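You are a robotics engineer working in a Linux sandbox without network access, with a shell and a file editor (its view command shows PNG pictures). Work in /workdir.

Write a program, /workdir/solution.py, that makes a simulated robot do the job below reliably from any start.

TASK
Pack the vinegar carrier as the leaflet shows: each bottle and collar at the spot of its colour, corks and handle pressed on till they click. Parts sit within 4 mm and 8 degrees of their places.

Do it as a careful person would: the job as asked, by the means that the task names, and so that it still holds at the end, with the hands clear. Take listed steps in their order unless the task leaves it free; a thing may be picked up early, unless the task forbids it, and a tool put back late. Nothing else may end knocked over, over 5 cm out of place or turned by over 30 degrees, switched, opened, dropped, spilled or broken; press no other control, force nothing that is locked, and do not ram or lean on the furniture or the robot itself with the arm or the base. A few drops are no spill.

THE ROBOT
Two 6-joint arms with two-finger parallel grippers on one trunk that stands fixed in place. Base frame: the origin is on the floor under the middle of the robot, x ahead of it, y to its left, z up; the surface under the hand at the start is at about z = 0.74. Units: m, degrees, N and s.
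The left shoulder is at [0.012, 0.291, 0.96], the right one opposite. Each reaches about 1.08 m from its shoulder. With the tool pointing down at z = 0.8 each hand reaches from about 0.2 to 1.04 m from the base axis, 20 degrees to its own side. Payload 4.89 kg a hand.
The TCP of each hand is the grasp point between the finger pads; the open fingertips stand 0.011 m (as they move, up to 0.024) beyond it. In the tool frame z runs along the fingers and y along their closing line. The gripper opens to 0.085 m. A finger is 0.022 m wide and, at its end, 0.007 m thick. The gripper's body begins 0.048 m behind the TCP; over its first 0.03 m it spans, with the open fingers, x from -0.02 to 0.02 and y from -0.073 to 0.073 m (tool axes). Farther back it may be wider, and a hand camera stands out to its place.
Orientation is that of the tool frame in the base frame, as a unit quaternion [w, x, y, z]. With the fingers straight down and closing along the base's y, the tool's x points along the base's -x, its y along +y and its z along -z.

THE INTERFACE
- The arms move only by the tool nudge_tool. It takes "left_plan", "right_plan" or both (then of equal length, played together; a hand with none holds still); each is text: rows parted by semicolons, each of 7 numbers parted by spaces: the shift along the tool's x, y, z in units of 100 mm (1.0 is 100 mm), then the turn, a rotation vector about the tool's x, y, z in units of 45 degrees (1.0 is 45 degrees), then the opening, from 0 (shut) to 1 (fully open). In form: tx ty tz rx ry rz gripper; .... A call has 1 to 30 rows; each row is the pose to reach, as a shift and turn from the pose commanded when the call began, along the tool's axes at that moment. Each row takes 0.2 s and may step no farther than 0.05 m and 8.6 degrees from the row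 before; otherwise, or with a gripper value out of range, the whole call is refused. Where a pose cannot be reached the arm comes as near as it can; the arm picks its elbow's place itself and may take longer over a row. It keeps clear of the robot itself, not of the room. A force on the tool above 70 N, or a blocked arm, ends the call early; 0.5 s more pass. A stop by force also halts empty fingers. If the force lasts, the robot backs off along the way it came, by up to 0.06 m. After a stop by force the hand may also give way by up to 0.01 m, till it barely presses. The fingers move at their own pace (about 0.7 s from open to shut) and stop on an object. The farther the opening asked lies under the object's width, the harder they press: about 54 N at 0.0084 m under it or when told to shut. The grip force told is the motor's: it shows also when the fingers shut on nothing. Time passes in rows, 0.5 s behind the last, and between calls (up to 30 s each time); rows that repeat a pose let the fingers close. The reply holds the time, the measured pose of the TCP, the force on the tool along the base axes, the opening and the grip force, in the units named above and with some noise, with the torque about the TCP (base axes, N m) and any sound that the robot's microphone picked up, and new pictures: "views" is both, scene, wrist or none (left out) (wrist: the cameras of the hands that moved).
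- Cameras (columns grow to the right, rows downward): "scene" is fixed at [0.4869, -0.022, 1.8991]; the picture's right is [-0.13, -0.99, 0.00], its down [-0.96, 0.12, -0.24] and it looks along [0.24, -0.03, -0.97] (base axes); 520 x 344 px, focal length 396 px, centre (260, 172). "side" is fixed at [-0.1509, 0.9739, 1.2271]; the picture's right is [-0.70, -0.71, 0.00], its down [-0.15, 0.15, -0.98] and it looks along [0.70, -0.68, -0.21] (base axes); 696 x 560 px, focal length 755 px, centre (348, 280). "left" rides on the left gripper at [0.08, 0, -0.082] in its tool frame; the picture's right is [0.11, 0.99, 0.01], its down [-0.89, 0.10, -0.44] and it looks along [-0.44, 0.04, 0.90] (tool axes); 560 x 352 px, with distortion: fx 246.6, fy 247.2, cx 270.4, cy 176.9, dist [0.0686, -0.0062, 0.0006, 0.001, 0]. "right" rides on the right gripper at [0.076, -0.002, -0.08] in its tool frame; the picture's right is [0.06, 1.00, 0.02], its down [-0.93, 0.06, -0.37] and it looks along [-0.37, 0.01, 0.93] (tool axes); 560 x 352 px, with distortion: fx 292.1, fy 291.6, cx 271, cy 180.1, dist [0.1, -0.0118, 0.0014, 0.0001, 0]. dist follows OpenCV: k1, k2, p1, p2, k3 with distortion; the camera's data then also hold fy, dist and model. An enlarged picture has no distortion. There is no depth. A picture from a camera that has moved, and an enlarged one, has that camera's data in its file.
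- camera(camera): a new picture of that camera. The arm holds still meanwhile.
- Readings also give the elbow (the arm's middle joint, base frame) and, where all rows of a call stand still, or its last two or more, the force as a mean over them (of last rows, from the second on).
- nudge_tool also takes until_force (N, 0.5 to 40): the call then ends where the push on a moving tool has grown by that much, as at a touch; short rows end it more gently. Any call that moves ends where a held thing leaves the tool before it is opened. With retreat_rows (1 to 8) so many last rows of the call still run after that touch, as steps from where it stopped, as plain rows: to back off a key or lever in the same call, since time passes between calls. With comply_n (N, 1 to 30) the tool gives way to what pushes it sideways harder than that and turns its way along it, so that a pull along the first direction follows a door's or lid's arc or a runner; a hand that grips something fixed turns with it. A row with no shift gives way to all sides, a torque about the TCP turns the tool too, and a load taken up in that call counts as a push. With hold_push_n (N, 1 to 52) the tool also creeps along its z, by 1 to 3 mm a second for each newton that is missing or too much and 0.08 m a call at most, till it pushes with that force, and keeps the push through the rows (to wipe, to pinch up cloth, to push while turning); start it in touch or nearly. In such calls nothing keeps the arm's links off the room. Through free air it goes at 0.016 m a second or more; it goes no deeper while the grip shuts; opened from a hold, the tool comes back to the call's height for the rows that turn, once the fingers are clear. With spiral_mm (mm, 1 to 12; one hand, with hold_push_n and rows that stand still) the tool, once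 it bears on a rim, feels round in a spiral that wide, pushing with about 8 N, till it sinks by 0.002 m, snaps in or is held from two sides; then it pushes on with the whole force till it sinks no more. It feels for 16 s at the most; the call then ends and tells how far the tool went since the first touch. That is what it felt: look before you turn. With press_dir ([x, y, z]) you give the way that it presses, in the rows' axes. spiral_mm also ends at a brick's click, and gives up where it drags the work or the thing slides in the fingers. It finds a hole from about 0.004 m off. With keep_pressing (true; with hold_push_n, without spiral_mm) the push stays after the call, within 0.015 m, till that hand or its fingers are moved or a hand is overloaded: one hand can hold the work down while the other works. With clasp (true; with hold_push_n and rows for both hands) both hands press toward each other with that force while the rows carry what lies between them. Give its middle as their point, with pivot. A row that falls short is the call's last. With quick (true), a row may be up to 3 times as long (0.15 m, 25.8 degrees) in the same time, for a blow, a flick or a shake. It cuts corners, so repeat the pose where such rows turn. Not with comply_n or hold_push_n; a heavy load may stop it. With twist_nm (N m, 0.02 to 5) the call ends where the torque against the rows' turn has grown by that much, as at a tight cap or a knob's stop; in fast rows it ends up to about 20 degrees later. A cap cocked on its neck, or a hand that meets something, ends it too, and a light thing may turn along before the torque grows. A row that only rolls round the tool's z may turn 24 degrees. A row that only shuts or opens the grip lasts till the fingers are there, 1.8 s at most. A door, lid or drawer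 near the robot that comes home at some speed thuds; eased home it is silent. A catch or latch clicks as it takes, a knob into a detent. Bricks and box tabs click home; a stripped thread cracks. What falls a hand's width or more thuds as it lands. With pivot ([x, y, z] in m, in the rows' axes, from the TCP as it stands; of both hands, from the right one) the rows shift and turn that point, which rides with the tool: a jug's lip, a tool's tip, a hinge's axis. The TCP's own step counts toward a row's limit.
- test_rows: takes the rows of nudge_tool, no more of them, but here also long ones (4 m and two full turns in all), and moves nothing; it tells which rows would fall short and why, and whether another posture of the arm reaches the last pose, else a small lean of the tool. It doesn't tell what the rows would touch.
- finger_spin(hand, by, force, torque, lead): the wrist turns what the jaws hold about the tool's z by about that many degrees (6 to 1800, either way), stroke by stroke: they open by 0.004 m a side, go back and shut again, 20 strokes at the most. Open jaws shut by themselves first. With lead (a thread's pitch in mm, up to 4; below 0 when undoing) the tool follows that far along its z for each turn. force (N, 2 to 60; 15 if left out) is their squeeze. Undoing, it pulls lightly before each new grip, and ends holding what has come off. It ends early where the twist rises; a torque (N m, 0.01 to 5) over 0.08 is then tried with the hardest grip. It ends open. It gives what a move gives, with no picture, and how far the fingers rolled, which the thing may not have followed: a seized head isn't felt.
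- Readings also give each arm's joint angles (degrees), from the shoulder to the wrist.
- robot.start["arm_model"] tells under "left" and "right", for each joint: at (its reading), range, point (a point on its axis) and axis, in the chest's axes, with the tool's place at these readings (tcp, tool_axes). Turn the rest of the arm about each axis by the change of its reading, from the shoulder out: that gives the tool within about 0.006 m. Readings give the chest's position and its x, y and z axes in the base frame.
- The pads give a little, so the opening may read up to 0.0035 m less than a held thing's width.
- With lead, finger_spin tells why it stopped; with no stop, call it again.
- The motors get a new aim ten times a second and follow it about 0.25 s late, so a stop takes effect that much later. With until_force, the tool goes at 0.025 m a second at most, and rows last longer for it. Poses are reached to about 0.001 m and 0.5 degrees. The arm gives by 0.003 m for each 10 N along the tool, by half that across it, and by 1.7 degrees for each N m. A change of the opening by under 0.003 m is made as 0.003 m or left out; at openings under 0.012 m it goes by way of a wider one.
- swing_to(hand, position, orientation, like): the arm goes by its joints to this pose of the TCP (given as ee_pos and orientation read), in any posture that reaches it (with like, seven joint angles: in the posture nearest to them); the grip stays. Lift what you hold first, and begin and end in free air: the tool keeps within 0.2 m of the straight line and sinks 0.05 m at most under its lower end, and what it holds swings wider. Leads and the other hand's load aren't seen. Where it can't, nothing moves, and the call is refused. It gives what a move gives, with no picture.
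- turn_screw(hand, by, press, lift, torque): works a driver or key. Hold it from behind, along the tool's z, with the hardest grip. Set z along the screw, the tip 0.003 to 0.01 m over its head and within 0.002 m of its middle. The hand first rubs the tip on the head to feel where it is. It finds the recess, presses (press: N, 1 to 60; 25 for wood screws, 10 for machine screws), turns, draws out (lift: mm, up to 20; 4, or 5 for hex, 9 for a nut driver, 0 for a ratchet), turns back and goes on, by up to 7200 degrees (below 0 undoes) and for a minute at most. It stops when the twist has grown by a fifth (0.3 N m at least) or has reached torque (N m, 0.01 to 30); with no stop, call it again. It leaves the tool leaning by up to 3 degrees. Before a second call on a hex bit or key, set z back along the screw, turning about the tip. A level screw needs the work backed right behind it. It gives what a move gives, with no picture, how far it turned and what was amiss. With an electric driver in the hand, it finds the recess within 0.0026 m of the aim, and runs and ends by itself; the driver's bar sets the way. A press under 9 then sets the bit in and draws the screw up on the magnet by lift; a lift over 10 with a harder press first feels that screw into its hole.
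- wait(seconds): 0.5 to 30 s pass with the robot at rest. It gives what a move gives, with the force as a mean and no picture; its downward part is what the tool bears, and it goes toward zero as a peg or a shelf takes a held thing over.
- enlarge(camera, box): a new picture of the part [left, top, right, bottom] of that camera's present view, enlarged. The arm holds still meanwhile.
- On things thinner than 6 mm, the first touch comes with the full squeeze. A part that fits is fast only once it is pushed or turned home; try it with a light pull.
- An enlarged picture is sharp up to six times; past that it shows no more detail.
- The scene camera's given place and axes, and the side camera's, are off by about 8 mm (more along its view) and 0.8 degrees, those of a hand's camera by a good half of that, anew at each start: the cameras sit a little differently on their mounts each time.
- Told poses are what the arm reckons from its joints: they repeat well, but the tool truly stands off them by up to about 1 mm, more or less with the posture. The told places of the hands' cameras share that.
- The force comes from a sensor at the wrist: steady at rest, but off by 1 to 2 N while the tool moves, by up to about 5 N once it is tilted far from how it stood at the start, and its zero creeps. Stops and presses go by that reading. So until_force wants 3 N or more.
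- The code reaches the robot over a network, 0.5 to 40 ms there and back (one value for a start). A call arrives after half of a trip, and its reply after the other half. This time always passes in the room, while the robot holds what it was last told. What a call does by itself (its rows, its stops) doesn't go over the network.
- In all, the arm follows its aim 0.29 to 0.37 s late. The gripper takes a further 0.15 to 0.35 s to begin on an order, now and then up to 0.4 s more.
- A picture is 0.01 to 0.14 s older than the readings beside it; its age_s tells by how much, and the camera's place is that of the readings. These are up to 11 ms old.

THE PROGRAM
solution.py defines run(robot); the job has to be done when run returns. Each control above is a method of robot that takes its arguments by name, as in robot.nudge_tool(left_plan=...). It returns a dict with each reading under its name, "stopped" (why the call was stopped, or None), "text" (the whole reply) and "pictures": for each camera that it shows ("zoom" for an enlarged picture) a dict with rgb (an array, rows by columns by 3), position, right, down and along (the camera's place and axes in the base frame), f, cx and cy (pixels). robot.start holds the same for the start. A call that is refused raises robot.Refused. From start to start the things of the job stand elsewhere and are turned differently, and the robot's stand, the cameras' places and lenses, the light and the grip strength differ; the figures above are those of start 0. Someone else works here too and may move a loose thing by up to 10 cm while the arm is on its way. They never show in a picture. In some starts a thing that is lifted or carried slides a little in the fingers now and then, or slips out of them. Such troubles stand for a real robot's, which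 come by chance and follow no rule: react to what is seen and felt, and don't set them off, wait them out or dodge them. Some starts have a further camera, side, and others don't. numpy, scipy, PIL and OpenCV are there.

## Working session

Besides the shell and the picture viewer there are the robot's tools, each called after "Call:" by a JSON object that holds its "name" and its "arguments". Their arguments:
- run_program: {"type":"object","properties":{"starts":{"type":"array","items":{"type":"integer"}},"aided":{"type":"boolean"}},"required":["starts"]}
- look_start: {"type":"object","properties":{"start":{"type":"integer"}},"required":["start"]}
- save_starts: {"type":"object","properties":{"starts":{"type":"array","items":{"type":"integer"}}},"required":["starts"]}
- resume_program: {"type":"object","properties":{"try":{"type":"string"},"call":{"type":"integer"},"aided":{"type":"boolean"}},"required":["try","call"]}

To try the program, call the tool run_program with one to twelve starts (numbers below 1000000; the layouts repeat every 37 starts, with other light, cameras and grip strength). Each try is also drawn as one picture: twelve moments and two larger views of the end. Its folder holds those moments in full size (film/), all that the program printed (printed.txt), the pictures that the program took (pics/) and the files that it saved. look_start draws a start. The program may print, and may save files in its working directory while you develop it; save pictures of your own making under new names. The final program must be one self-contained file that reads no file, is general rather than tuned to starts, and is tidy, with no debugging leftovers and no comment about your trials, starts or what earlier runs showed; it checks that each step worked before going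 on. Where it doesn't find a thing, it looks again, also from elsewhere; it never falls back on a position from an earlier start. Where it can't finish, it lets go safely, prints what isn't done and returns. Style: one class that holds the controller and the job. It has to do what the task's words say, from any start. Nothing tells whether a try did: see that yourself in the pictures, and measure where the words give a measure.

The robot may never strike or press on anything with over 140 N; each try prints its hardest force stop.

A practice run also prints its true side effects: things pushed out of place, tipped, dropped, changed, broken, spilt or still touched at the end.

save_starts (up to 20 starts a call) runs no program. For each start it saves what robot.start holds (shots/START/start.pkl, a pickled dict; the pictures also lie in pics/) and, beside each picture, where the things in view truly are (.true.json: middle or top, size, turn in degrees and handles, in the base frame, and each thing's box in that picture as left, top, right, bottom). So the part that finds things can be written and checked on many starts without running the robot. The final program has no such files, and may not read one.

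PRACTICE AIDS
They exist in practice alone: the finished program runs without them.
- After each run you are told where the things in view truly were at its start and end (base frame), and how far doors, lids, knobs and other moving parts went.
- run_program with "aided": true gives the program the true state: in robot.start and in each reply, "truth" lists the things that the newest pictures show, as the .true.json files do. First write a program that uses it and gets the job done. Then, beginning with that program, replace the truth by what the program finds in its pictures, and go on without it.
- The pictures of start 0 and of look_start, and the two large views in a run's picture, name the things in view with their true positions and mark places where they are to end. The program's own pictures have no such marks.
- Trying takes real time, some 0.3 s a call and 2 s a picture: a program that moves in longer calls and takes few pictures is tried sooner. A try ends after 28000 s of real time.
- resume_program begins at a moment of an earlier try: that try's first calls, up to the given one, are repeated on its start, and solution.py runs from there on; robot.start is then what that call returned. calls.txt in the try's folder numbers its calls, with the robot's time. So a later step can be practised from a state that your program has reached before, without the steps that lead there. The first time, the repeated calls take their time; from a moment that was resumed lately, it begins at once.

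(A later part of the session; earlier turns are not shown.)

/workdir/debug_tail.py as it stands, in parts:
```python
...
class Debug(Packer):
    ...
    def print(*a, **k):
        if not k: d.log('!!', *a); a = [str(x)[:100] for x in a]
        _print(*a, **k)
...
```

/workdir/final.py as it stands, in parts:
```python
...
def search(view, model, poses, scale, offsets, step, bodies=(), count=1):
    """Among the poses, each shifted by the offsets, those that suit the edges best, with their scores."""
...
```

View /workdir/v/s3.png

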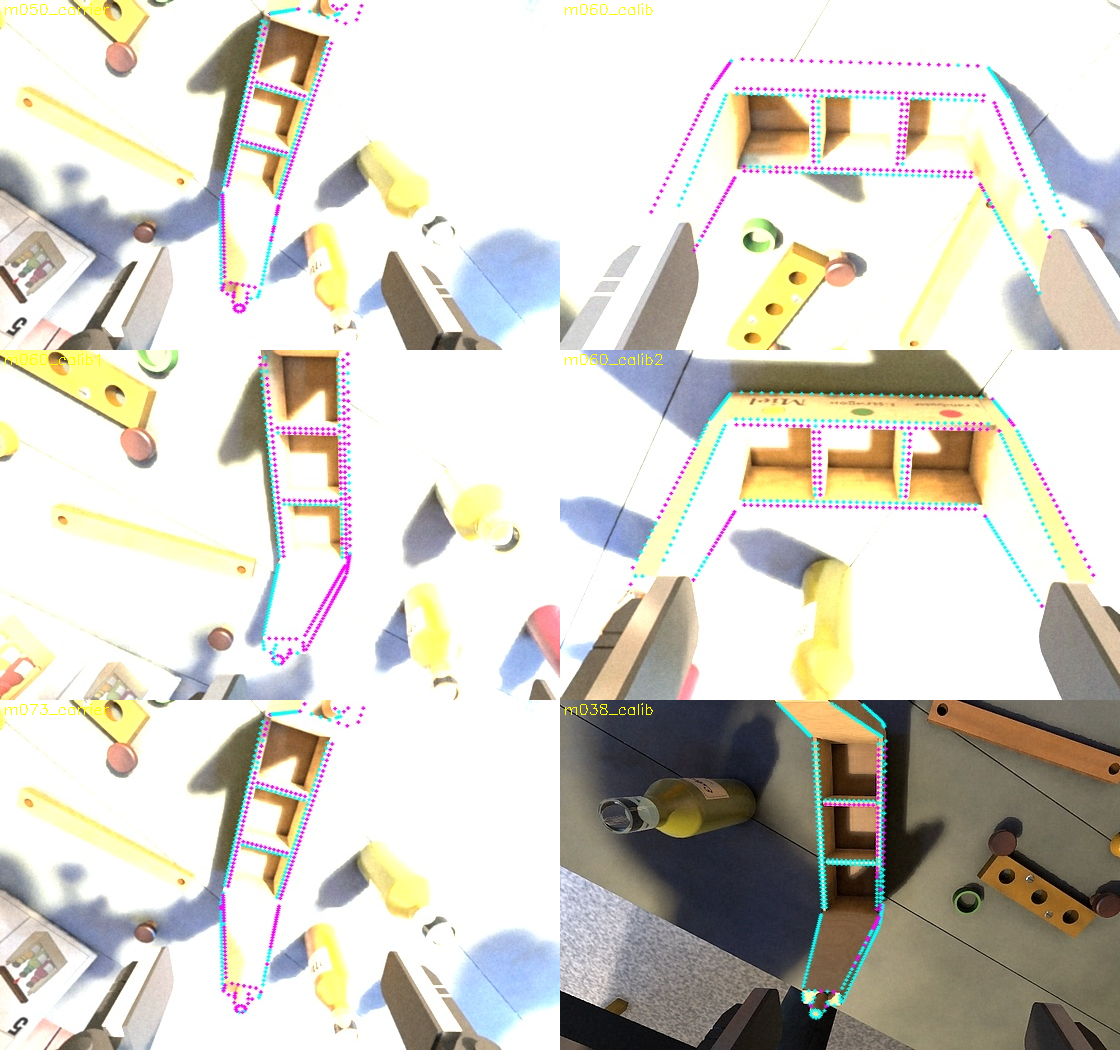

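```bash
cd /workdir && cat rp.py && ls runs | wc -l && ls shots | wc -l && cat > w20.py <<'EOF'
import glob, pickle, numpy as np, os, re
from PIL import Image
seen={}
for d in sorted(glob.glob('runs/*_start*')):
    m=re.search(r'start(\d+)$',d)
    if not m: continue
    seen[int(m.group(1))]=d
for s,d in sorted(seen.items()):
    out=[]
    for cam in ('left','right','scene'):
        fs=sorted(glob.glob(f'{d}/pics/*_{cam}.png'))[:8]
        if not fs: out.append('-'); continue
        v=[np.asarray(Image.open(f).convert('RGB')) for f in fs]
        out.append('%s mean %3.0f (%3.0f..%3.0f) clip %.2f'%(cam,np.mean([x.mean() for x in v]),min(x.mean() for x in v),max(x.mean() for x in v),np.mean([(x.min(2)>245).mean() for x in v])))
    print(s,' | '.join(out))
EOF
python3 w20.py
```

```text
"""offline replay helpers"""
import pickle,glob,re
exec(open('/workdir/final.py').read())
np.set_printoptions(precision=2,suppress=True,linewidth=200)
def runs(tag): return sorted(glob.glob(f'/workdir/runs/{tag}_start*'),key=lambda d:int(d.split('start')[1]))
def load(d):
    if '/' not in d: d='/workdir/runs/'+d
    D=pickle.load(open(d+'/log.pkl','rb')); D['V']={v['call']:v for v in D['views']}; D['M']={m['call']:m for m in D['moves']}; D['L']=open(d+'/log.txt').read().splitlines(); return D
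def view_of(v):
    p=dict(v['pic']); p['rgb']=cv2.imdecode(p['rgb'],1)
    return make_view(p,v['mount'],v['bias'],[] if v['tool'] is None else placed(finger_bodies(v['opening']),v['tool']))
def things_of(v):
    T=[]
    for n,p,s,k,se in v['things']:
        t=make_thing(n.split()[-1], n.split()[0] if ' ' in n else None); t.pose,t.scale,t.known,t.seated=p,s,k,se; T.append(t)
    return T
def packer_at(D,call,tips={}):
    """a Packer with the things as they were at that picture"""
    st=pickle.load(open('/workdir/shots/0/start.pkl','rb'))
    P=Packer(SimpleNamespace(start=st,Refused=KeyError)); v=D['V'][call]; P.table=v['table']
    for t,(n,p,s,k,se) in zip(P.things,v['things']): t.pose,t.scale,t.known,t.seated=p,s,k,se
    first=[w for w in D['views'] if all(t[1] is not None for t in w['things'])][0]
    P.on_table+=[t[1][:3,3] for t in first['things'][2:]]
    for h in P.hands:
        h.calibrated=True; m=[m for m in D['moves'] if m['hand']==h.name and m['call']<=call]
        if m: h.aim=m[-1]['goal']
    P.order=COLOURS; P.front=1
    return P
156
20
0 left mean  67 ( 67.. 67) clip 0.00 | right mean  81 ( 81.. 81) clip 0.00 | scene mean  88 ( 88.. 88) clip 0.01
1 left mean  69 ( 57.. 83) clip 0.00 | right mean  64 ( 58.. 70) clip 0.00 | scene mean  89 ( 87.. 91) clip 0.00
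2 left mean  93 ( 81..106) clip 0.00 | right mean  92 ( 87..100) clip 0.00 | scene mean 101 (101..102) clip 0.00
3 left mean  73 ( 69.. 79) clip 0.00 | right mean  76 ( 68.. 96) clip 0.00 | scene mean  73 ( 72.. 73) clip 0.00
4 left mean  77 ( 68.. 93) clip 0.00 | right mean  83 ( 76.. 93) clip 0.00 | scene mean  89 ( 84.. 92) clip 0.00
5 left mean  82 ( 74.. 87) clip 0.00 | right mean  80 ( 75.. 87) clip 0.00 | scene mean  87 ( 86.. 87) clip 0.00
6 left mean  67 ( 59.. 75) clip 0.00 | right mean  71 ( 60.. 77) clip 0.00 | scene mean  66 ( 65.. 67) clip 0.00
7 left mean  62 ( 60.. 64) clip 0.00 | right mean  70 ( 64.. 79) clip 0.00 | scene mean  82 ( 80.. 84) clip 0.00
8 left mean  85 ( 75.. 99) clip 0.00 | right mean  95 ( 90..103) clip 0.00 | scene mean  94 ( 91.. 98) clip 0.00
9 left mean  62 ( 54.. 68) clip 0.00 | right mean  72 ( 62.. 83) clip 0.00 | scene mean  90 ( 90.. 91) clip 0.00
10 left mean  80 ( 71.. 84) clip 0.00 | right mean  79 ( 74.. 88) clip 0.00 | scene mean  86 ( 84.. 87) clip 0.00
11 left mean  91 ( 83.. 98) clip 0.00 | right mean 106 ( 94..115) clip 0.00 | scene mean  95 ( 91.. 98) clip 0.00
12 left mean  84 ( 69.. 99) clip 0.00 | right mean  78 ( 74.. 85) clip 0.00 | scene mean  91 ( 86.. 93) clip 0.00
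13 left mean  79 ( 71.. 89) clip 0.00 | right mean  78 ( 71.. 85) clip 0.00 | scene mean  86 ( 85.. 88) clip 0.00
14 left mean  70 ( 63.. 74) clip 0.00 | right mean  77 ( 71.. 89) clip 0.00 | scene mean  81 ( 78.. 84) clip 0.00
15 left mean  78 ( 73.. 91) clip 0.00 | right mean  83 ( 79.. 86) clip 0.00 | scene mean  82 ( 77.. 84) clip 0.00
16 left mean  87 ( 81.. 94) clip 0.00 | right mean  84 ( 80.. 92) clip 0.00 | scene mean  91 ( 89.. 95) clip 0.00
17 left mean  65 ( 57.. 69) clip 0.00 | right mean  87 ( 81.. 99) clip 0.00 | scene mean  77 ( 76.. 78) clip 0.00
18 left mean  71 ( 60.. 79) clip 0.00 | right mean  69 ( 61.. 76) clip 0.00 | scene mean  88 ( 87.. 90) clip 0.00
19 left mean  89 ( 81.. 94) clip 0.00 | right mean  84 ( 75.. 89) clip 0.00 | scene mean  92 ( 91.. 93) clip 0.00
20 left mean  73 ( 70.. 78) clip 0.00 | right mean  88 ( 83..100) clip 0.00 | scene mean  77 ( 74.. 79) clip 0.00
21 left mean  65 ( 55.. 73) clip 0.00 | right mean  99 ( 87..106) clip 0.00 | scene mean  98 ( 96..100) clip 0.00
22 left mean  86 ( 75.. 93) clip 0.00 | right mean  77 ( 73.. 83) clip 0.00 | scene mean  87 ( 84.. 89) clip 0.00
23 left mean  85 ( 81.. 89) clip 0.00 | right mean  94 ( 85..101) clip 0.00 | scene mean  97 ( 96.. 98) clip 0.00
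24 left mean  79 ( 71.. 86) clip 0.00 | right mean  84 ( 67.. 92) clip 0.00 | scene mean  88 ( 87.. 89) clip 0.00
25 left mean  96 ( 78..118) clip 0.00 | right mean  94 ( 89..107) clip 0.00 | scene mean  88 ( 87.. 88) clip 0.00
26 left mean  68 ( 61.. 75) clip 0.00 | right mean  80 ( 67.. 86) clip 0.00 | scene mean  77 ( 76.. 79) clip 0.00
27 left mean  78 ( 70.. 83) clip 0.00 | right mean  87 ( 79.. 93) clip 0.00 | scene mean  98 ( 98.. 98) clip 0.00
28 left mean  90 ( 84..104) clip 0.00 | right mean  93 ( 84..101) clip 0.00 | scene mean  95 ( 92.. 98) clip 0.00
29 left mean  75 ( 66.. 82) clip 0.00 | right mean  70 ( 62.. 79) clip 0.00 | scene mean  84 ( 83.. 87) clip 0.00
30 left mean  64 ( 56.. 73) clip 0.00 | right mean  77 ( 73.. 81) clip 0.00 | scene mean  89 ( 84.. 90) clip 0.00
31 left mean  68 ( 57.. 79) clip 0.00 | right mean  72 ( 64.. 76) clip 0.00 | scene mean  81 ( 80.. 82) clip 0.00
37 left mean  78 ( 69.. 94) clip 0.00 | right mean  82 ( 73.. 91) clip 0.00 | scene mean  85 ( 84.. 86) clip 0.00
38 left mean  65 ( 55.. 72) clip 0.00 | right mean  90 ( 78..100) clip 0.00 | scene mean  77 ( 74.. 78) clip 0.00
39 left mean  73 ( 67.. 78) clip 0.00 | right mean  75 ( 68.. 80) clip 0.00 | scene mean  83 ( 82.. 83) clip 0.00
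40 left mean  88 ( 83.. 97) clip 0.00 | right mean  94 ( 88..103) clip 0.00 | scene mean  89 ( 87.. 90) clip 0.00
41 left mean  69 ( 58.. 75) clip 0.00 | right mean  74 ( 72.. 79) clip 0.00 | scene mean  77 ( 75.. 78) clip 0.00
42 left mean  66 ( 61.. 71) clip 0.00 | right mean  67 ( 59.. 71) clip 0.00 | scene mean  62 ( 61.. 63) clip 0.00
43 left mean  63 ( 52.. 78) clip 0.00 | right mean  83 ( 77.. 97) clip 0.00 | scene mean  78 ( 77.. 79) clip 0.00
44 left mean  85 ( 80.. 94) clip 0.00 | right mean  74 ( 66.. 85) clip 0.00 | scene mean  87 ( 85.. 89) clip 0.00
45 left mean  61 ( 54.. 68) clip 0.00 | right mean  65 ( 59.. 75) clip 0.00 | scene mean  78 ( 75.. 80) clip 0.00
46 left mean  73 ( 63.. 80) clip 0.00 | right mean  89 ( 82.. 94) clip 0.00 | scene mean  74 ( 72.. 77) clip 0.00
47 left mean  80 ( 74.. 99) clip 0.00 | right mean  97 ( 92..101) clip 0.00 | scene mean  90 ( 87.. 92) clip 0.00
48 left mean  87 ( 81.. 94) clip 0.00 | right mean  85 ( 76.. 91) clip 0.00 | scene mean 103 (100..104) clip 0.00
49 left mean  75 ( 59.. 84) clip 0.00 | right mean  76 ( 72.. 83) clip 0.00 | scene mean  89 ( 88.. 91) clip 0.00
50 left mean  81 ( 74.. 88) clip 0.00 | right mean  88 ( 81.. 94) clip 0.00 | scene mean  91 ( 90.. 91) clip 0.00
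51 left mean  47 ( 35.. 56) clip 0.00 | right mean  96 ( 87..105) clip 0.00 | scene mean 115 (112..118) clip 0.00
52 left mean  80 ( 66.. 85) clip 0.00 | right mean  96 ( 86..106) clip 0.00 | scene mean  97 ( 95..100) clip 0.00
53 left mean  74 ( 68.. 83) clip 0.00 | right mean  78 ( 74.. 84) clip 0.00 | scene mean  88 ( 86.. 89) clip 0.00
54 left mean  72 ( 66.. 78) clip 0.00 | right mean  70 ( 68.. 74) clip 0.00 | scene mean  74 ( 74.. 76) clip 0.00
55 left mean  75 ( 64.. 86) clip 0.00 | right mean  79 ( 75.. 90) clip 0.00 | scene mean  95 ( 95.. 96) clip 0.00
56 left mean  79 ( 68.. 89) clip 0.00 | right mean  79 ( 69.. 88) clip 0.00 | scene mean  94 ( 93.. 96) clip 0.00
57 left mean  63 ( 56.. 72) clip 0.00 | right mean  75 ( 66.. 86) clip 0.00 | scene mean  68 ( 65.. 69) clip 0.00
58 left mean  82 ( 66.. 96) clip 0.00 | right mean  73 ( 65.. 82) clip 0.00 | scene mean  80 ( 77.. 81) clip 0.00
59 left mean  74 ( 62.. 85) clip 0.00 | right mean  73 ( 67.. 85) clip 0.00 | scene mean  66 ( 65.. 66) clip 0.00
60 left mean  70 ( 66.. 78) clip 0.00 | right mean  76 ( 64.. 86) clip 0.00 | scene mean  77 ( 74.. 79) clip 0.00
61 left mean  72 ( 67.. 75) clip 0.00 | right mean  75 ( 69.. 80) clip 0.00 | scene mean  76 ( 75.. 79) clip 0.00
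62 left mean  78 ( 68.. 88) clip 0.00 | right mean  82 ( 79.. 90) clip 0.00 | scene mean  77 ( 76.. 80) clip 0.00
63 left mean  81 ( 68.. 95) clip 0.00 | right mean  81 ( 71.. 95) clip 0.00 | scene mean  85 ( 84.. 89) clip 0.00
64 left mean  76 ( 69.. 83) clip 0.00 | right mean  87 ( 74.. 97) clip 0.00 | scene mean  97 ( 96.. 98) clip 0.01
65 left mean  75 ( 65.. 94) clip 0.00 | right mean  82 ( 77.. 89) clip 0.00 | scene mean  85 ( 82.. 87) clip 0.00
66 left mean  60 ( 54.. 69) clip 0.00 | right mean  66 ( 59.. 80) clip 0.00 | scene mean  78 ( 77.. 78) clip 0.00
67 left mean  71 ( 63.. 77) clip 0.00 | right mean 206 (206..206) clip 0.19 | scene mean  83 ( 83.. 83) clip 0.00
68 left mean  65 ( 53.. 78) clip 0.00 | right mean  73 ( 65.. 80) clip 0.00 | scene mean  89 ( 87.. 94) clip 0.00
74 left mean  81 ( 74.. 91) clip 0.00 | right mean  92 ( 83.. 97) clip 0.00 | scene mean 107 (100..108) clip 0.00
75 left mean  77 ( 67.. 86) clip 0.00 | right mean  81 ( 74.. 86) clip 0.00 | scene mean  77 ( 75.. 78) clip 0.00
76 left mean  73 ( 57.. 84) clip 0.00 | right mean  73 ( 64.. 79) clip 0.00 | scene mean  71 ( 69.. 72) clip 0.00
77 left mean  70 ( 64.. 75) clip 0.00 | right mean  64 ( 59.. 71) clip 0.00 | scene mean  70 ( 70.. 70) clip 0.00
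78 left mean  76 ( 65.. 81) clip 0.00 | right mean  81 ( 75.. 89) clip 0.00 | scene mean  88 ( 83.. 91) clip 0.00
79 left mean  45 ( 42.. 51) clip 0.00 | right mean  64 ( 60.. 66) clip 0.00 | scene mean  65 ( 64.. 65) clip 0.00
80 left mean  86 ( 78.. 96) clip 0.01 | right mean  97 ( 88..106) clip 0.00 | scene mean  80 ( 79.. 83) clip 0.00
81 left mean  86 ( 68.. 93) clip 0.00 | right mean  94 ( 82..105) clip 0.00 | scene mean  93 ( 87.. 97) clip 0.00
82 left mean  94 ( 83..101) clip 0.00 | right mean  88 ( 73..100) clip 0.00 | scene mean  94 ( 92.. 95) clip 0.00
83 left mean  68 ( 56.. 81) clip 0.00 | right mean  89 ( 79..100) clip 0.00 | scene mean  86 ( 86.. 86) clip 0.00
84 left mean  71 ( 60.. 79) clip 0.00 | right mean  80 ( 72.. 89) clip 0.00 | scene mean  86 ( 84.. 87) clip 0.00
85 left mean  71 ( 64.. 79) clip 0.00 | right mean  68 ( 63.. 79) clip 0.00 | scene mean  89 ( 88.. 89) clip 0.00
86 left mean  75 ( 64.. 92) clip 0.00 | right mean  77 ( 73.. 79) clip 0.00 | scene mean  93 ( 92.. 95) clip 0.00
87 left mean  74 ( 63.. 88) clip 0.00 | right mean  82 ( 75.. 90) clip 0.00 | scene mean  88 ( 87.. 90) clip 0.00
88 left mean  66 ( 62.. 69) clip 0.00 | right mean  83 ( 78.. 90) clip 0.00 | scene mean  70 ( 69.. 70) clip 0.00
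89 left mean  71 ( 63.. 82) clip 0.00 | right mean  79 ( 73.. 85) clip 0.00 | scene mean  81 ( 77.. 83) clip 0.00
90 left mean  75 ( 69.. 79) clip 0.00 | right mean  95 ( 90..100) clip 0.00 | scene mean  83 ( 82.. 84) clip 0.00
91 left mean  73 ( 64.. 82) clip 0.00 | right mean  74 ( 70.. 83) clip 0.00 | scene mean  74 ( 73.. 75) clip 0.00
92 left mean  76 ( 64.. 88) clip 0.00 | right mean  78 ( 65.. 90) clip 0.00 | scene mean  79 ( 79.. 80) clip 0.00
93 left mean 100 ( 93..112) clip 0.00 | right mean  96 ( 88..107) clip 0.00 | scene mean 101 ( 99..102) clip 0.00
94 left mean  64 ( 60.. 69) clip 0.00 | right mean  65 ( 59.. 75) clip 0.00 | scene mean  45 ( 44.. 49) clip 0.00
111 left mean  64 ( 58.. 78) clip 0.00 | right mean  79 ( 72.. 84) clip 0.00 | scene mean  80 ( 79.. 82) clip 0.00
112 left mean  93 ( 82..105) clip 0.00 | right mean  98 ( 93..107) clip 0.00 | scene mean 138 (137..139) clip 0.01
113 left mean  59 ( 54.. 63) clip 0.00 | right mean  77 ( 65.. 86) clip 0.00 | scene mean  73 ( 72.. 76) clip 0.00
114 left mean  66 ( 60.. 75) clip 0.00 | right mean  71 ( 64.. 75) clip 0.00 | scene mean  67 ( 66.. 68) clip 0.00
115 left mean  85 ( 79.. 93) clip 0.00 | right mean  89 ( 86.. 95) clip 0.00 | scene mean 102 (102..103) clip 0.01
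116 left mean  72 ( 65.. 80) clip 0.00 | right mean  86 ( 71.. 92) clip 0.00 | scene mean  77 ( 76.. 78) clip 0.00
117 left mean  56 ( 47.. 64) clip 0.00 | right mean  60 ( 57.. 64) clip 0.00 | scene mean  63 ( 63.. 63) clip 0.00
118 left mean  72 ( 64.. 90) clip 0.00 | right mean  64 ( 56.. 77) clip 0.00 | scene mean  75 ( 72.. 76) clip 0.00
119 left mean  53 ( 50.. 59) clip 0.00 | right mean  59 ( 56.. 63) clip 0.00 | scene mean  73 ( 70.. 74) clip 0.00
120 left mean  85 ( 68.. 98) clip 0.00 | right mean  80 ( 72.. 87) clip 0.00 | scene mean  87 ( 87.. 88) clip 0.00
121 left mean  91 ( 79..102) clip 0.00 | right mean  89 ( 85.. 95) clip 0.00 | scene mean  90 ( 86.. 93) clip 0.00
122 left mean  71 ( 67.. 77) clip 0.00 | right mean  67 ( 63.. 71) clip 0.00 | scene mean  79 ( 77.. 80) clip 0.00
123 left mean  70 ( 57.. 86) clip 0.00 | right mean  93 ( 87..104) clip 0.00 | scene mean  83 ( 81.. 85) clip 0.00
124 left mean  82 ( 67.. 98) clip 0.00 | right mean  86 ( 77.. 95) clip 0.00 | scene mean  94 ( 93.. 96) clip 0.00
125 left mean  83 ( 83.. 83) clip 0.00 | right mean  73 ( 73.. 73) clip 0.00 | scene mean  88 ( 88.. 89) clip 0.00
126 left mean  82 ( 82.. 82) clip 0.00 | right mean  68 ( 68.. 68) clip 0.00 | scene mean  75 ( 74.. 76) clip 0.00
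127 left mean  71 ( 60.. 80) clip 0.00 | right mean  87 ( 85.. 89) clip 0.00 | scene mean  94 ( 93.. 95) clip 0.00
128 left mean  77 ( 65.. 86) clip 0.00 | right mean  72 ( 66.. 78) clip 0.00 | scene mean  78 ( 75.. 80) clip 0.00
129 left mean  89 ( 82..102) clip 0.00 | right mean  87 ( 78..101) clip 0.00 | scene mean  96 ( 94.. 97) clip 0.00
130 left mean  77 ( 69.. 86) clip 0.00 | right mean  86 ( 75.. 96) clip 0.00 | scene mean  88 ( 86.. 88) clip 0.00
```

```bash
cd /workdir && sed -n 470,940p src/e_job.py
```

```text
        for turn in (0, 180):
            spin = turn - (heading_of(inverse(grip)) if part.model.round else 0)
            if part.labelled and abs(wrapped(spin - 90 * self.front)) > 3:
                continue
            tool = place @ pose_of(turn=(0, 0, spin)) @ inverse(grip)
            posts = self.obstacles(part, above=0.197 * part.scale)
            if reaches(hand, tool) and (lean_of(tool) < 4 or clearance(hand, tool, 0.045, posts) > SAFE_GAP):
                tools.append(tool)
        return min(tools, key=lambda tool: abs(arm_for(hand, tool).twist), default=None)

    def effort(self, hand, tool, width, obstacles, least=SAFE_GAP):
        """How awkward it is to have the open hand in this pose; infinite if it can't be there."""
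        gap = clearance(hand, tool, width + GRIP_ROOM, obstacles) if reaches(hand, tool) else 0
        if gap < least or (tool @ hand.rig)[2, 3] < self.table + 0.035:
            return np.inf
        return abs(arm_for(hand, tool).twist) / 150 + apart(tool, hand.aim) + 0.02 / min(gap, 0.025)

    def choose_grasp(self, thing, deliver, least=SAFE_GAP):
        """The hand and pose that grip the thing with most room and least lean; or None.
        Grips that were tried before come last."""
        obstacles, best = self.obstacles(thing, missing=False), (np.inf, None)
        leans = (48, 40, 53, 25, 10, 0, -15) if thing.model.tipped else (0, 5, 10, 15, 20, 26, 33, 40)
        for rank, lean in enumerate(leans):
            for hand in self.hands:
                for tool in self.grasps(hand, thing, lean, deliver) if hand.calibrated and best[0] > rank else ():
                    cost = rank + 20 * abs(tool[2, 1]) + self.effort(hand, tool, width_of(thing), obstacles, least)
                    cost += 5 * (thing.model.tipped and lean < 40)
                    cost += sum(length(turn_of(inverse(tool) @ tried)) < 20 for tried in thing.tried)
                    if cost < best[0] and not (deliver and self.delivery(hand, thing, grip_for(tool, thing)) is None):
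                        best = (cost, (hand, tool))
        return best[1]

    def shared(self, points):
        """Whether both hands reach the points with ease."""
        return np.all([length((points - hand.foot)[..., :2]) < EASY_REACH for hand in self.hands], axis=0)

    def free_places(self, thing, model):
        """Poses on the table where the thing has room and both hands reach it, the nearest first."""
        rim = grid(*(np.linspace(-half, half, int(half / 0.012) + 2) * thing.scale for half in model.half[:2]))
        work = grid((-CELL_PITCH, CELL_PITCH) if thing is self.carrier else (0,), (0,))
        offsets, options = disc(0.6, 0.015), []
        for turn in (0,) if model.round else range(0, 360, 30) if model.tipped else (0, -12, 12, -24, 24, -50, 50, 90):
            pose = pose_of((*thing.pose[:2, 3], self.table), (0, 0, heading_of(thing.pose) + turn))
            shifts = offsets[self.shared(apply(pose, work) + offsets[:, None] + (0.015, 0, 0)).all(1)]
            shifts = shifts[self.over_table(apply(pose, rim) + shifts[:, None]).all(1)]
            points = apply(pose, rim) + shifts[:, None]
            gaps = np.minimum(self.room(points, thing), self.room(points, thing, above=0.04) - 0.012).min(1)
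            costs = length(shifts) + (0 if model.tipped else turn / 90) ** 2 + 100 * (0.07 - gaps).clip(min=0) ** 2
            options += [(cost, pose, shift) for cost, gap, shift in zip(costs, gaps, shifts) if gap > 0.012]
        for _, pose, shift in sorted(options, key=lambda option: option[0]):
            place = shifted(pose, shift)
            swept = [apply(step, rim) for step in between(thing.pose, place, 0.015)] if thing is self.carrier else []
            if not swept or self.room(np.vstack(swept), thing, above=0.04).min() > 0.01:
                yield place

    def choose_rest(self, hand):
        """How and where to set the held thing down: upright if the grip allows it, else where the next
        grip can stand it up. A small thing may be let go at a slant, which keeps the hand higher.
        Tells its model, its pose, and the pose of its own axes."""
        thing = hand.held
        obstacles, slants = self.obstacles(thing), (0, 10) if thing.kind in LOOKALIKES else (0,)
        for next_lean, model, slant in product((48, 0), ways_to_lie(thing), slants):
            frame = frame_of(model, thing.scale)
            righting = unit(np.cross((frame @ inverse(hand.grip))[:3, 2], (0, 0, -1)))
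            frame = turned_about(frame, model.middle * thing.scale, slant * righting)
            if lean_of(frame @ inverse(hand.grip)) > 52:
                continue
            for place in islice(self.free_places(thing, model), 0, 1500, 7):
                poses = [turned_in_place(place, (0, 0, turn)) for turn in range(0, 360, 30 if model.round else 360)]
                efforts = [self.effort(hand, pose @ frame @ inverse(hand.grip), hand.width, obstacles)
                           for pose in poses]
                resting = copy(thing)
                resting.model, resting.pose = model, poses[np.argmin(efforts)]
                next_efforts = (self.effort(other, tool, width_of(resting), obstacles) for other in self.hands
                                for tool in self.grasps(other, resting, next_lean * model.tipped, deliver=False))
                if min(efforts) < np.inf and any(effort < np.inf for effort in next_efforts):
                    return model, resting.pose, own_pose(resting)
        raise RuntimeError(f"there is no free place for the {thing.name}")

    def bottle_way(self, hand, end):
        """A corner by way of which the held bottle gets to a place around all tall things,
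        the way's cost, and the least gap on it."""
        bottle = hand.held
        start, end = (hand.aim @ hand.grip)[:3, 3] * (1, 1, 0), end * (1, 1, 0)
        corners = (start + end) / 2 + disc(0.32, 0.02)
        ways = np.concatenate([np.linspace(start, corners, 25), np.linspace(corners, end, 25)])
        steps = length(np.diff(ways, axis=0))
        gaps = self.room(ways[1:], bottle, above=0.04) - BOTTLE_RADIUS * bottle.scale
        out = length((ways[1:] - hand.foot)[..., :2])
        limit = max(EASY_REACH, out[0].max())
        strain = 300 * ((out - limit).clip(min=0) + (0.35 - out).clip(min=0))
        costs = (steps * (1 + 30 * np.exp(-gaps / 0.007) + strain)).sum(0)
        best = costs.argmin()
        return corners[best], costs[best], gaps[:, best].min()

    # ------------------------------------------------------------ taking and carrying

    def take(self, thing, hand, tool):
        """Brings the open fingers around the thing, with a last look from just over it, and grips it."""
        seen = thing.pose
        clear = seen[2, 3] + 2 * thing.model.half[2] * thing.scale - lowest_tip(tool, width_of(thing))
        thing.tried.append(tool)
        hand.opening = width_of(thing) + GRIP_ROOM
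        self.hover(hand, tool)
        self.descend(hand, shifted(tool, (0, 0, clear + 0.025)), thing)
        if not self.measure(hand, thing, 0.008) or apart(seen, thing.pose) > 0.006:
            raise RuntimeError(f"the {thing.name} has moved")
        tool = thing.pose @ inverse(seen) @ tool
        self.go(hand, shifted(tool, (0, 0, clear + 0.006)), pace=0.015)
        if self.lower(hand, tool[2, 3], 6) > 0.002:
            raise RuntimeError(f"the fingers do not get around the {thing.name}")
        self.grip(hand, thing)

    def grip(self, hand, thing):
        """Shuts the fingers on the thing and measures how it sits in them.
        A collar cracks easily, so the fingers close a little further each time until they feel it."""
        hand.width = width_of(thing)
        if thing.kind == "collar":
            for squeeze in np.arange(0, 3.7, 0.3) * MM:
                self.set_fingers(hand, hand.width + 0.0045)
                self.set_fingers(hand, hand.width - squeeze)
                if self.feels(hand):
                    break
        else:
            self.set_fingers(hand, 0)
        if not self.feels(hand) or self.reading(hand, "opening") > hand.width + 0.005:
            self.set_fingers(hand, hand.width + GRIP_ROOM)
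            raise RuntimeError(f"the fingers missed the {thing.name}")
        tool = self.tool(hand)
        hand.held, hand.grip, thing.model = thing, grip_for(tool, thing), thing.upright
        view = self.look_at(hand, thing, tool @ hand.grip, 0.012)
        result = fit([view], thing.model, tool @ hand.grip, thing.scale, (1, 1, 0, 0, 0, 0, 1), self.bodies(thing))
        if result.support > 0.45:
            hand.grip = inverse(tool) @ result.pose
        hand.seeming = self.fit_held(hand, view, hand.grip)

    def feels(self, hand):
        return self.reading(hand, "opening") > hand.width - 0.006 and self.reading(hand, "grip_force") > 0.7

    def holds(self, hand):
        """Whether the thing is still in the fingers. The light grip on a collar isn't always felt."""
        if self.feels(hand) or hand.held.kind != "collar":
            return self.feels(hand)
        view = self.look_at(hand, hand.held, self.tool(hand) @ hand.grip, 0.012)
        return self.find_held(hand, view).support > 0.6

    def fit_held(self, hand, view, grip):
        thing, tool = hand.held, self.tool(hand)
        result = fit([view], thing.model, tool @ grip, thing.scale, (2, 0.3, 0.3, 0.3, 3, 0, 0),
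                     self.bodies(thing), axes=tool[:3, :3])
        result.grip = inverse(tool) @ result.pose
        return result

    def find_held(self, hand, view):
        """Fits the held thing as it sat last, and if that suits badly, as it may have slid."""
        thing, before = hand.held, hand.seeming
        result = self.fit_held(hand, view, before.grip)
        if result.support > before.support - 0.15 and result.weakest > before.weakest - 0.25:
            return result
        pitches = (np.arange(-8, 9) if thing is self.handle else np.arange(-1, 2)) * 0.3 / thing.model.radius
        guesses = [shifted(turned_about(before.grip, PINCH, (0, pitch, 0)), (x, 0, z))
                   for pitch in pitches for x in (-0.005, 0, 0.005) for z in (-0.005, 0, 0.006, 0.013)]
        other = best_of([self.fit_held(hand, view, guess) for guess in guesses])
        return other if other.support > result.support + 0.08 else result

    def check_grip(self, hand):
        """Looks whether the held thing has slid in the fingers, and notes how it sits now.
        Tells whether that could be seen."""
        thing, before = hand.held, hand.seeming
        if not self.holds(hand):
            raise RuntimeError(f"the {thing.name} has left the fingers")
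        result = self.find_held(hand, self.look_at(hand, thing, self.tool(hand) @ hand.grip, 0.012))
        if result.support < 0.35:
            return False
        if length(apply(result.grip - before.grip, thing.model.corners)).max() > 0.001 + thing.model.radius / 70:
            hand.grip, hand.seeming = result.grip @ inverse(before.grip) @ hand.grip, result
        return True

    def carry(self, hand, tool):
        """Carries the held thing to over a pose of the TCP, keeping it low where the way is free."""
        thing, start = hand.held, hand.aim
        points = apply(hand.grip, thing.model.points * thing.scale)
        hang = max(pose[2, 3] - apply(pose, points)[:, 2].min() for pose in (start, tool))
        way, free = [start, tool], tilt_of(tool @ inverse(start)) < 30
        height = max(start[2, 3], self.table + hang + 0.05)
        if not free:
            way = [start]
        elif thing.kind == "bottle":
            corner, _, gap = self.bottle_way(hand, (tool @ hand.grip)[:3, 3])
            free = gap > 0.002
            way = [start, shifted(start, corner - (start @ hand.grip)[:3, 3]), tool] if free else [start]
        elif thing is not self.carrier:
            way, tall = [start], self.obstacles(thing, above=0.04)
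            for pose in rows_to(hand, at_height(start, height), at_height(tool, height), 0.025):
                free = min(clearance(hand, pose, 0.05, tall), self.room(apply(pose, points), thing, 0.04).min()) > 0.05
                if not free:
                    break
                way.append(pose)
        self.go(hand, *[at_height(pose, height) for pose in way], pace=0.025)
        if not free:
            self.hover(hand, tool, max(TRAVEL, PEG_TOP * thing.scale + hang + 0.02))

    def release(self, hand):
        hand.held.pose = self.tool(hand) @ hand.grip
        hand.held = hand.door = None
        self.set_fingers(hand, hand.width + GRIP_ROOM)

    def set_down(self, hand):
        """Sets the held thing down on a free place that both hands reach."""
        thing = hand.held
        thing.pose = self.tool(hand) @ hand.grip
        model, place, own = self.choose_rest(hand)
        self.carry(hand, own @ inverse(hand.grip))
        if thing is not self.carrier:
            self.check_grip(hand)
        tool = own @ inverse(hand.grip)
        self.descend(hand, shifted(tool, (0, 0, 0.04)), thing)
        if self.lower(hand, tool[2, 3] - 0.005, 8 if thing is self.carrier else 4) > 0.019:
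            self.go(hand, shifted(tool, (0, 0, 0.05)))
            raise RuntimeError(f"something lies under the {thing.name}")
        self.release(hand)
        thing.model, thing.pose = model, place
        self.rise(hand)

    def bring_near(self, thing):
        """Stands the thing on a better place; if it is hemmed in, first a part that lies next to it."""
        thing.moves += 1
        beside = [part for part in self.parts if part is not thing and part.known and not part.seated
                  and gap_to(apply(thing.pose, (0, 0, 0.015)), bodies_of([part])) < 0.05]
        for chosen, least in [(other, SAFE_GAP) for other in (thing, *beside)] + [(thing, MM)]:
            choice = self.choose_grasp(chosen, False, least)
            if choice:
                self.take(chosen, *choice)
                self.set_down(choice[0])
                return
        raise RuntimeError(f"no grip reaches the {thing.name}")

    def fetch(self, part):
        """Takes the part in a grip that gets it to its place; tells the hand. Where there is
        no such grip, the part is first stood on a better place."""
        for _ in range(4):
            label = part.kind == "bottle" and part.moves < 5
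            self.examine(part, label)
            self.need(self.carrier)
            part.labelled &= label
            choice = not part.model.tipped and part.labelled == label and self.choose_grasp(part, deliver=True)
            if choice:
                self.take(part, *choice)
                return choice[0]
            self.bring_near(part)
        raise RuntimeError(f"no grip gets the {part.name} to its place")

    # ------------------------------------------------------------ packing

    def line_up(self, hand, offset):
        """The pose of the TCP that holds the part off its place by an offset in the carrier's axes."""
        tool = self.delivery(hand, hand.held, hand.grip)
        if tool is None:
            raise RuntimeError(f"this grip does not get the {hand.held.name} to its place")
        return shifted(tool, self.carrier.pose[:3, :3] @ offset)

    def take_aim(self, hand):
        """Measures anew the held part and what it goes onto."""
        part = hand.held
        if not self.check_grip(hand):
            raise RuntimeError(f"the {part.name} sits askew in the fingers")
        if not self.measure(hand, part.base, 0.008) and not self.measure(hand, self.carrier, 0.02):
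            self.carrier.known = False
            self.spot(hand)
            self.spot(self.scene)
            raise RuntimeError("the carrier is not where it was")

    def bring_bottle(self, hand, bottle):
        """Brings the bottle over its cell by way of a long wall, between the posts."""
        inward = -0.004 * (self.order.index(bottle.colour) - 1)
        over = (WALL - FLOOR) * bottle.scale + 0.014
        door = min((np.array([inward, side * 0.075 * bottle.scale, over]) for side in (-1, 1)),
                   key=lambda offset: self.bottle_way(hand, apply(self.place_of(bottle), offset))[1])
        self.carry(hand, self.line_up(hand, door))
        door[2] = max(over, hand.aim[2, 3] - self.line_up(hand, (0, 0, 0))[2, 3])
        self.go(hand, self.line_up(hand, door))
        self.take_aim(hand)
        hand.door = self.line_up(hand, door + (0, 0, 0.03))
        self.go(hand, *[self.line_up(hand, offset) for offset in (door, door * (1, 0, 1), (inward, 0, over))],
                pace=0.015)

    def bring_to_neck(self, hand, part):
        """Brings a collar or a cork over its bottle's mouth."""
        self.carry(hand, self.line_up(hand, (0, 0, 0)))
        self.take_aim(hand)
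        self.go(hand, self.line_up(hand, (0, 0, FITS[part.kind][0] * part.scale + 0.035)))
        self.take_aim(hand)

    def bring_handle(self, hand, handle):
        """Brings the handle over the pegs, after a look at them from beside it."""
        over = self.line_up(hand, (0, 0, 0))
        stations = [over @ pose_of((0.03, side * 0.1 * handle.scale, 0)) for side in (-1, 1)]
        self.carry(hand, min(stations, key=lambda tool: length((tool[:3, 3] - hand.foot)[:2])))
        self.rise(hand)
        self.take_aim(hand)
        self.go(hand, at_height(self.line_up(hand, (0, 0, 0)), hand.aim[2, 3]), pace=0.02)

    def insert(self, hand, part):
        """Feels for the spot at which the held part goes past the rim under it, and lowers it home."""
        rim, step, force, slack = FITS[part.kind]
        rim *= part.scale
        for offset in disc(2 * step, step):
            over = self.line_up(hand, offset + (0, 0, rim + 0.004))
            if hand.aim[2, 3] < over[2, 3]:
                self.go(hand, at_height(hand.aim, over[2, 3] + 0.003))
            self.go(hand, over, pace=0.015)
            passed = self.lower(hand, over[2, 3] - 0.011, 4, pace=0.0012) < 0.002
            if not passed or part.kind == "collar":
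                self.check_grip(hand)
            held = inverse(self.place_of(part)) @ self.tool(hand) @ hand.grip
            if passed and held[2, 3] < rim - 0.003 and tilt_of(held) < 10:
                home = self.tool(hand)[2, 3] - held[2, 3]
                if self.lower(hand, home - 0.003, force, pace=0.003) < slack + 0.003:
                    return
                break
        raise RuntimeError(f"the {part.name} does not go to its place")

    def in_place(self, part):
        """Looks, from several sides if need be, whether the part is at its place."""
        last, place = part.pose, self.place_of(part)
        hand = self.hand_over(place)
        part.pose, part.model, part.labelled = place, part.upright, False
        for tool in [hand.aim] * (apart(hand.aim, place) < 0.05) + self.stations(hand, part)[:3]:
            self.hover(hand, tool)
            if self.measure(hand, part, 0.005, place) and apart(part.pose, place) < 0.006:
                return True
        part.pose, part.known = last, False
        return False

    def label_twist(self, bottle):
        """Measures a packed bottle from the front; tells how far its label is turned aside."""
        hand, foot = self.hand_over(bottle.pose), bottle.pose[:3, 3]
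        front, to_post = heading_of(self.carrier.pose) + 90 * self.front, foot - self.carrier.pose[:3, 3]
        for way in sorted(front + np.array([-45, -25, 25, 45]), key=lambda way: toward(way) @ to_post):
            self.hover(hand, lookout(hand, foot + 0.06 * toward(way), way + 180))
            self.measure(hand, self.carrier, 0.005)
            if self.measure(hand, bottle, 0.005) and self.read_label(hand, bottle, front):
                return wrapped(heading_of(bottle.pose) - front)
        return 0.0

    def set_right(self, bottle):
        """While a packed bottle stands off the middle of its cell or is turned, lifts it and sets it right."""
        for _ in range(4):
            twist = np.clip(self.label_twist(bottle), -20, 20)
            bottle.pose = pose_of(bottle.pose[:3, 3], (0, 0, heading_of(self.carrier.pose) + 90 * self.front + twist))
            bottle.labelled = True
            askew = abs(twist) > 3.5 or apart(bottle.pose, self.place_of(bottle)) > 0.0028
            choice = askew and self.choose_grasp(bottle, deliver=True, least=MM)
            if not choice:
                return
            hand = choice[0]
            self.take(bottle, *choice)
            self.go(hand, shifted(hand.aim, (0, 0, 0.004)))
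            self.go(hand, self.line_up(hand, (0, 0, 0.004)))
            self.lower(hand, hand.aim[2, 3] - 0.008, 5, pace=0.002)
            self.release(hand)

    def seat(self, part):
        """Gets the part into its place."""
        self.need(self.carrier)
        if apart(part.pose, self.place_of(part)) > 0.02 or not self.in_place(part):
            part.clicked = False
            hand = self.fetch(part)
            {"bottle": self.bring_bottle, "handle": self.bring_handle}.get(part.kind, self.bring_to_neck)(hand, part)
            self.insert(hand, part)
            self.release(hand)
            if not self.in_place(part):
                if self.find(part):
                    raise RuntimeError(f"the {part.name} has not stayed in its place")
                part.pose, part.model, part.known = self.place_of(part), part.upright, True
        if part.kind == "bottle":
            self.set_right(part)
        part.seated = True
        within = inverse(self.carrier.pose) @ part.pose
        self.carrier.model.cargo = self.carrier.model.cargo + placed(part.model.solids,
                                                                     pose_of(within[:3, 3] / part.scale))

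    def press(self, part):
        """Presses a cork or the handle with the shut fingertips until it clicks."""
        grip = inverse(tool_pose((0, 0, 2 * part.model.half[2] * part.scale + tip_reach(0)), 0))
        hands = [hand for hand in self.hands if self.delivery(hand, part, grip) is not None]
        if not hands:
            raise RuntimeError(f"the {part.name} is out of reach")
        hand = min(hands, key=lambda hand: apart(hand.aim, part.pose))
        hand.opening = 0.0
        self.hover(hand, self.delivery(hand, part, grip))
        for along in (0,) if part.kind == "cork" else (0, -0.075, 0.075):
            over = self.delivery(hand, part, grip) @ pose_of((along * part.scale, 0, -0.012))
            self.go(hand, over)
            if not 0.003 < self.lower(hand, over[2, 3] - 0.02, 5) < 0.016:
                self.carrier.known = False
                raise RuntimeError(f"the {part.name} was not felt in its place")
            self.play(hand, [hand.aim] * 8, hold_push_n=52)
            if not part.clicked:
                self.move(hand, shifted(hand.aim, (0, 0, -10 * GIVE)), pace=0.001)
            self.go(hand, over)
            if part.clicked:
                return
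        raise RuntimeError(f"the {part.name} did not click")

    def pack(self, part):
        self.in_work = part
        if not part.seated:
            self.seat(part)
        else:
            self.examine(self.carrier)
        if part.kind in ("cork", "handle") and not part.clicked:
            self.press(part)

    def recover(self):
        """After a failed step: notes a load that is lost, and sets down one that is still held."""
        for hand in self.hands:
            if hand.held:
                self.set_fingers(hand, hand.opening)
                if self.holds(hand):
                    if hand.door is not None:
                        self.go(hand, at_height(hand.aim, hand.door[2, 3]), hand.door, pace=0.015)
                        hand.door = None
                    self.set_down(hand)
                else:
                    hand.held.known = False
                    self.release(hand)

    def persist(self, step, *arguments):
        """Tries a step several times; tells whether it has worked."""
        for _ in range(6):
            try:
                self.recover()
                step(*arguments)
                return True
            except self.troubles as trouble:
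                print(f"Setback: {trouble}")
        return False

    def pack_all(self, parts):
        """Packs the parts of one step of the leaflet; one that gives trouble gets a second turn."""
        for part in parts * 2:
            part.done = part.done or self.persist(self.pack, part)
        return all(part.done for part in parts)

    def let_go(self):
        """Sets down what is held, at worst on what lies under it, and draws the hands back."""
        with suppress(*self.troubles):
            self.recover()
        for hand in self.hands:
            with suppress(*self.troubles):
                if hand.held:
                    self.lower(hand, self.table, 5)
                    self.release(hand)
                self.park(hand)

    def run(self):
        try:
            if self.persist(self.prepare):
                bottles = sorted(self.bottles, key=lambda bottle: apart(bottle.pose, self.carrier.pose))
                for parts in (bottles, self.collars, self.corks, [self.handle]):
                    if not self.pack_all(parts):
                        break
        finally:
            self.let_go()
            left = [part.name for part in self.parts if not part.done]
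            print(f"Not done: {', '.join(left)}." if left else "The carrier is packed.")


def run(robot):
    Packer(robot).run()
```

```bash
cd /workdir && cat src/c_find.py
```

```text
# ---------------------------------------------------------------- finding things

FAR_LIMIT = 1.16    # no hand reaches farther ahead
# Colour against the table's: hue, how far it may stray, and the least saturation.
PAINTS = {"carrier": (65, 15, 0.35), "handle": (58, 18, 0.4), "rack": (50, 25, 0.3), "cork": (32, 32, 0.16),
          "red bottle": (22, 20, 0.4), "yellow bottle": (74, 20, 0.55), "green bottle": (82, 20, 0.55),
          "red collar": (18, 18, 0.4), "yellow collar": (75, 15, 0.55), "green collar": (150, 35, 0.22)}


def make_thing(kind, colour=None):
    """`model` is the shape as it lies; `labelled` tells that its x axis points to its label; `moves` and
    `misses` count how often it was stood elsewhere and looked for in vain; `tried` lists grips."""
    model = copy(SHAPES[kind])
    return SimpleNamespace(kind=kind, colour=colour, name=f"{colour} {kind}" if colour else kind,
                           upright=model, model=model, pose=None, scale=1.0, warmth=0.0, moves=0, misses=0, tried=[],
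                           known=False, labelled=False, seated=False, clicked=False, done=False)


def ways_to_lie(thing):
    """A thing that hasn't been seen yet is first looked for upright."""
    return [thing.upright, *(TIPPED.get(thing.kind, []) if thing.pose is not None or thing.misses else [])]


def width_of(thing):
    return thing.model.width * thing.scale


def frame_of(model, scale):
    return shifted(model.frame, model.frame[:3, 3] * (scale - 1))


def own_pose(thing):
    """The pose of the thing's own axes, however it lies."""
    return thing.pose @ frame_of(thing.model, thing.scale)


def bodies_of(things):
    return [body for thing in things for body in placed(thing.model.solids, thing.pose, thing.scale)]


def chroma(view):
    """Red against green and yellow against blue, without the picture's colour cast."""
    if "chroma" not in view.cache:
        red, green, blue = cv2.split(np.log(cv2.GaussianBlur(view.rgb.astype(np.float32), (0, 0), 0.8) + 6))
        parts = [part - np.median(part[::3, ::3]) for part in (red - green, (red + green) / 2 - blue)]
        view.cache["chroma"] = cv2.merge(parts)
    return view.cache["chroma"]


def paint_map(view, thing, bodies=()):
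    """1 where the picture has the thing's colour, -1 where it hasn't, 0 where other things cover it."""
    if thing.kind == "leaflet":
        light = cv2.morphologyEx(view.rgb.min(2), cv2.MORPH_CLOSE, np.ones((13, 13), np.uint8))
        match = light > 0.8 * np.percentile(light, 98)
    else:
        hue, stray, least = PAINTS[thing.name]
        strengths, hues = cv2.cartToPolar(*cv2.split(chroma(view)), angleInDegrees=True)
        off = np.abs(wrapped(hues - hue))
        match = (1 + (stray - off) / 10).clip(0, 1) * (1.5 * strengths / least - 0.5).clip(0, 1)
    paint = 2 * match.astype(np.float32) - 1
    for body in [*bodies, *view.blinds]:
        corners = project(view, body.corners).clip(-1e4, 1e4)
        cv2.fillConvexPoly(paint, cv2.convexHull(corners.round().astype(np.int32)), 0)
    return without_border(paint)


def likely_poses(view, model, scale, paint, places, count):
    """The poses, among the places, at which a thing's colour stands out best."""
    places = places[in_frame(view, project(view, places + model.skin[0] * (0, 0, 1)))]
    if not len(places):
        return []

    def painted(points, turn):
        offsets = apply(pose_of(turn=(0, 0, turn)), points * scale)
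        return sample(paint, project(view, places[:, None] + offsets)).mean(1)

    scores = np.array([painted(model.skin, turn) - painted(model.around, turn) for turn in model.turns])
    best, poses = scores.max(0), []
    while len(poses) < count and best.max() > 0.45:
        index = best.argmax()
        poses.append(pose_of(places[index], (0, 0, model.turns[scores[:, index].argmax()])))
        best[length(places - places[index]) < 0.022] = -1
    return poses


def sightings(view, thing, table, bodies):
    """Fits of the thing anywhere on the table, the likeliest first. Each has a `merit` for its
    outline and colour, and the `warmth` of that colour, which is red against green."""
    results = []
    paint = paint_map(view, thing, [body for body in bodies if body.corners[:, 2].max() > table + 0.04])

    def free(places):
        near = (places[..., 0] < FAR_LIMIT) | (thing.kind == "leaflet")
        return near & (gap_to(places + (0, 0, 0.012), bodies) > 0.007)

    for model in ways_to_lie(thing):
        places = disc(0.66, 0.004 + model.radius / 20) + (0.8, 0, table)
        step = 0.002 + model.radius / 60
        poses = likely_poses(view, model, thing.scale, paint, places[free(places)], 40 if model.round else 10)
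        guesses = [search(view, model, swung(model, pose, 0.7 / model.radius), thing.scale,
                          disc(5.5 * step, step), step)[0] for pose in poses]
        guesses = sorted((guess for guess in guesses if free(guess[1][:3, 3])), key=lambda guess: -guess[0])
        for _, pose in guesses[:6]:
            slack = (9, 9, 0, 0, 0, 0, 0) if model.round else (9, 9, 0, 0, 0, 3, 3)
            result = fit([view], model, pose, thing.scale, slack, bodies, np.array([2, 1.5, 1, 0.7, 0.5]) * step / MM)
            skin = project(view, apply(result.pose, model.skin * result.scale))[None]
            painted = sample(paint, skin)[0]
            share = painted.clip(min=0).sum() / (np.abs(painted).sum() + 1)
            red, green, _ = painted.clip(min=0.01) @ sample(view.rgb, skin)[0] + 1
            result.warmth = red / green
            colour = share if thing.kind == "leaflet" else min(1, 0.2 + 1.5 * share)
            result.merit = (result.weakest if model.tipped else result.support) * min(1, result.share / 0.6) * colour
            results.append(result)
    results.sort(key=lambda result: -result.merit)
    return [result for index, result in enumerate(results)
            if all(apart(result.pose, better.pose) > 0.012 for better in results[:index])]


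def spot_votes(view, carrier, bodies):
    """For each long wall in view, how clearly it shows each order of the coloured spots."""
    hues = {"red": 0, "green": 175, "yellow": 80}
    patch = disc(3 * MM, MM)[:, (0, 2, 1)]
    eye, votes = view.pose[:3, 3], {}
    for side in (-1, 1):
        spots = np.array([(cell * CELL_PITCH, side * 34.5 * MM, 43 * MM) for cell in (-1, 0, 1)])
        points = [apply(carrier.pose, (spots[:, None] + patch + (beside, 0, 0)) * carrier.scale)
                  for beside in (0, -16 * MM, 16 * MM)]
        pixels = [project(view, patches) for patches in points]
        if side * unit(eye - points[0][1, 0]) @ carrier.pose[:3, 1] > 0.15:
            shown = in_frame(view, pixels[0][:, 0]) & ~hidden(points[0][:, 0], eye, [*view.blinds, *bodies])
            spot, before, after = (np.median(sample(chroma(view), patches), axis=1) for patches in pixels)
            contrast = (spot - (before + after) / 2) * shown[:, None]
            for order in permutations(COLOURS):
                votes[side, order] = sum(min(0.3, seen @ toward(hues[colour])[:2])
                                         for colour, seen in zip(order, contrast))
    return votes


def label_bearing(view, bottle, bodies, expected=None):
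    """The way that a bottle's label faces, or None if the view shows neither of its ends.
    On the unrolled glass, an end is an upright edge at which the label's two level edges stop.
    A fainter one will do if it agrees with the expected way."""
    eye, foot = view.pose[:3, 3], bottle.pose[:3, 3]
    low, high = LABEL_HEIGHTS
    angles = bearing(eye - foot) + np.arange(-70, 71)
    circle = LABEL_RADIUS * np.array([toward(angle) for angle in angles])
    points = foot + bottle.scale * np.array([circle + (0, 0, z) for z in np.linspace(low - 5 * MM, high + 5 * MM, 53)])
    pixels = project(view, points)
    blocked = hidden(points[::4].reshape(-1, 3), eye, [*view.blinds, *bodies]).reshape(-1, len(angles))
    shown = in_frame(view, pixels).all(0) & ~blocked.any(0)
    glass, floor = sample(view.layers, pixels), 2.5 * edge_noise(view)
    level = length(np.gradient(cv2.blur(glass, (7, 1)), axis=0))
    level = np.array([level[2:9].max(0), level[-9:-2].max(0)])
    level = (level ** 2 / (level ** 2 + floor ** 2)).mean(0)
    upright = np.percentile(length(np.gradient(cv2.blur(glass, (1, 7)), axis=1))[9:-9], 30, axis=0)
    ends = [(0, 0, 0)]
    for at, side in product(range(20, 121), (-1, 1)):
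        if shown[at - 15:at + 16].all():
            stop = level[at + side * np.arange(3, 18)].mean() - level[at - side * np.arange(4, 14)].mean()
            agrees = expected is not None and abs(wrapped(angles[at] + side * LABEL_ARC / 2 - expected)) < 15
            ends.append((stop * upright[at] / (upright[at] + floor) + 0.24 * agrees, at, side))
    score, at, side = max(ends)
    paleness = sample(view.rgb, pixels).min(2)[:, at + side * np.arange(3, 18)]
    if score < 0.54 or np.median(paleness[9:-9]) < np.median(paleness[[0, -1]]):
        return None
    near = np.arange(-10, 11)
    return angles[at] + near[(upright[at + near] / (1 + np.abs(near) / 3)).argmax()] + side * LABEL_ARC / 2
```

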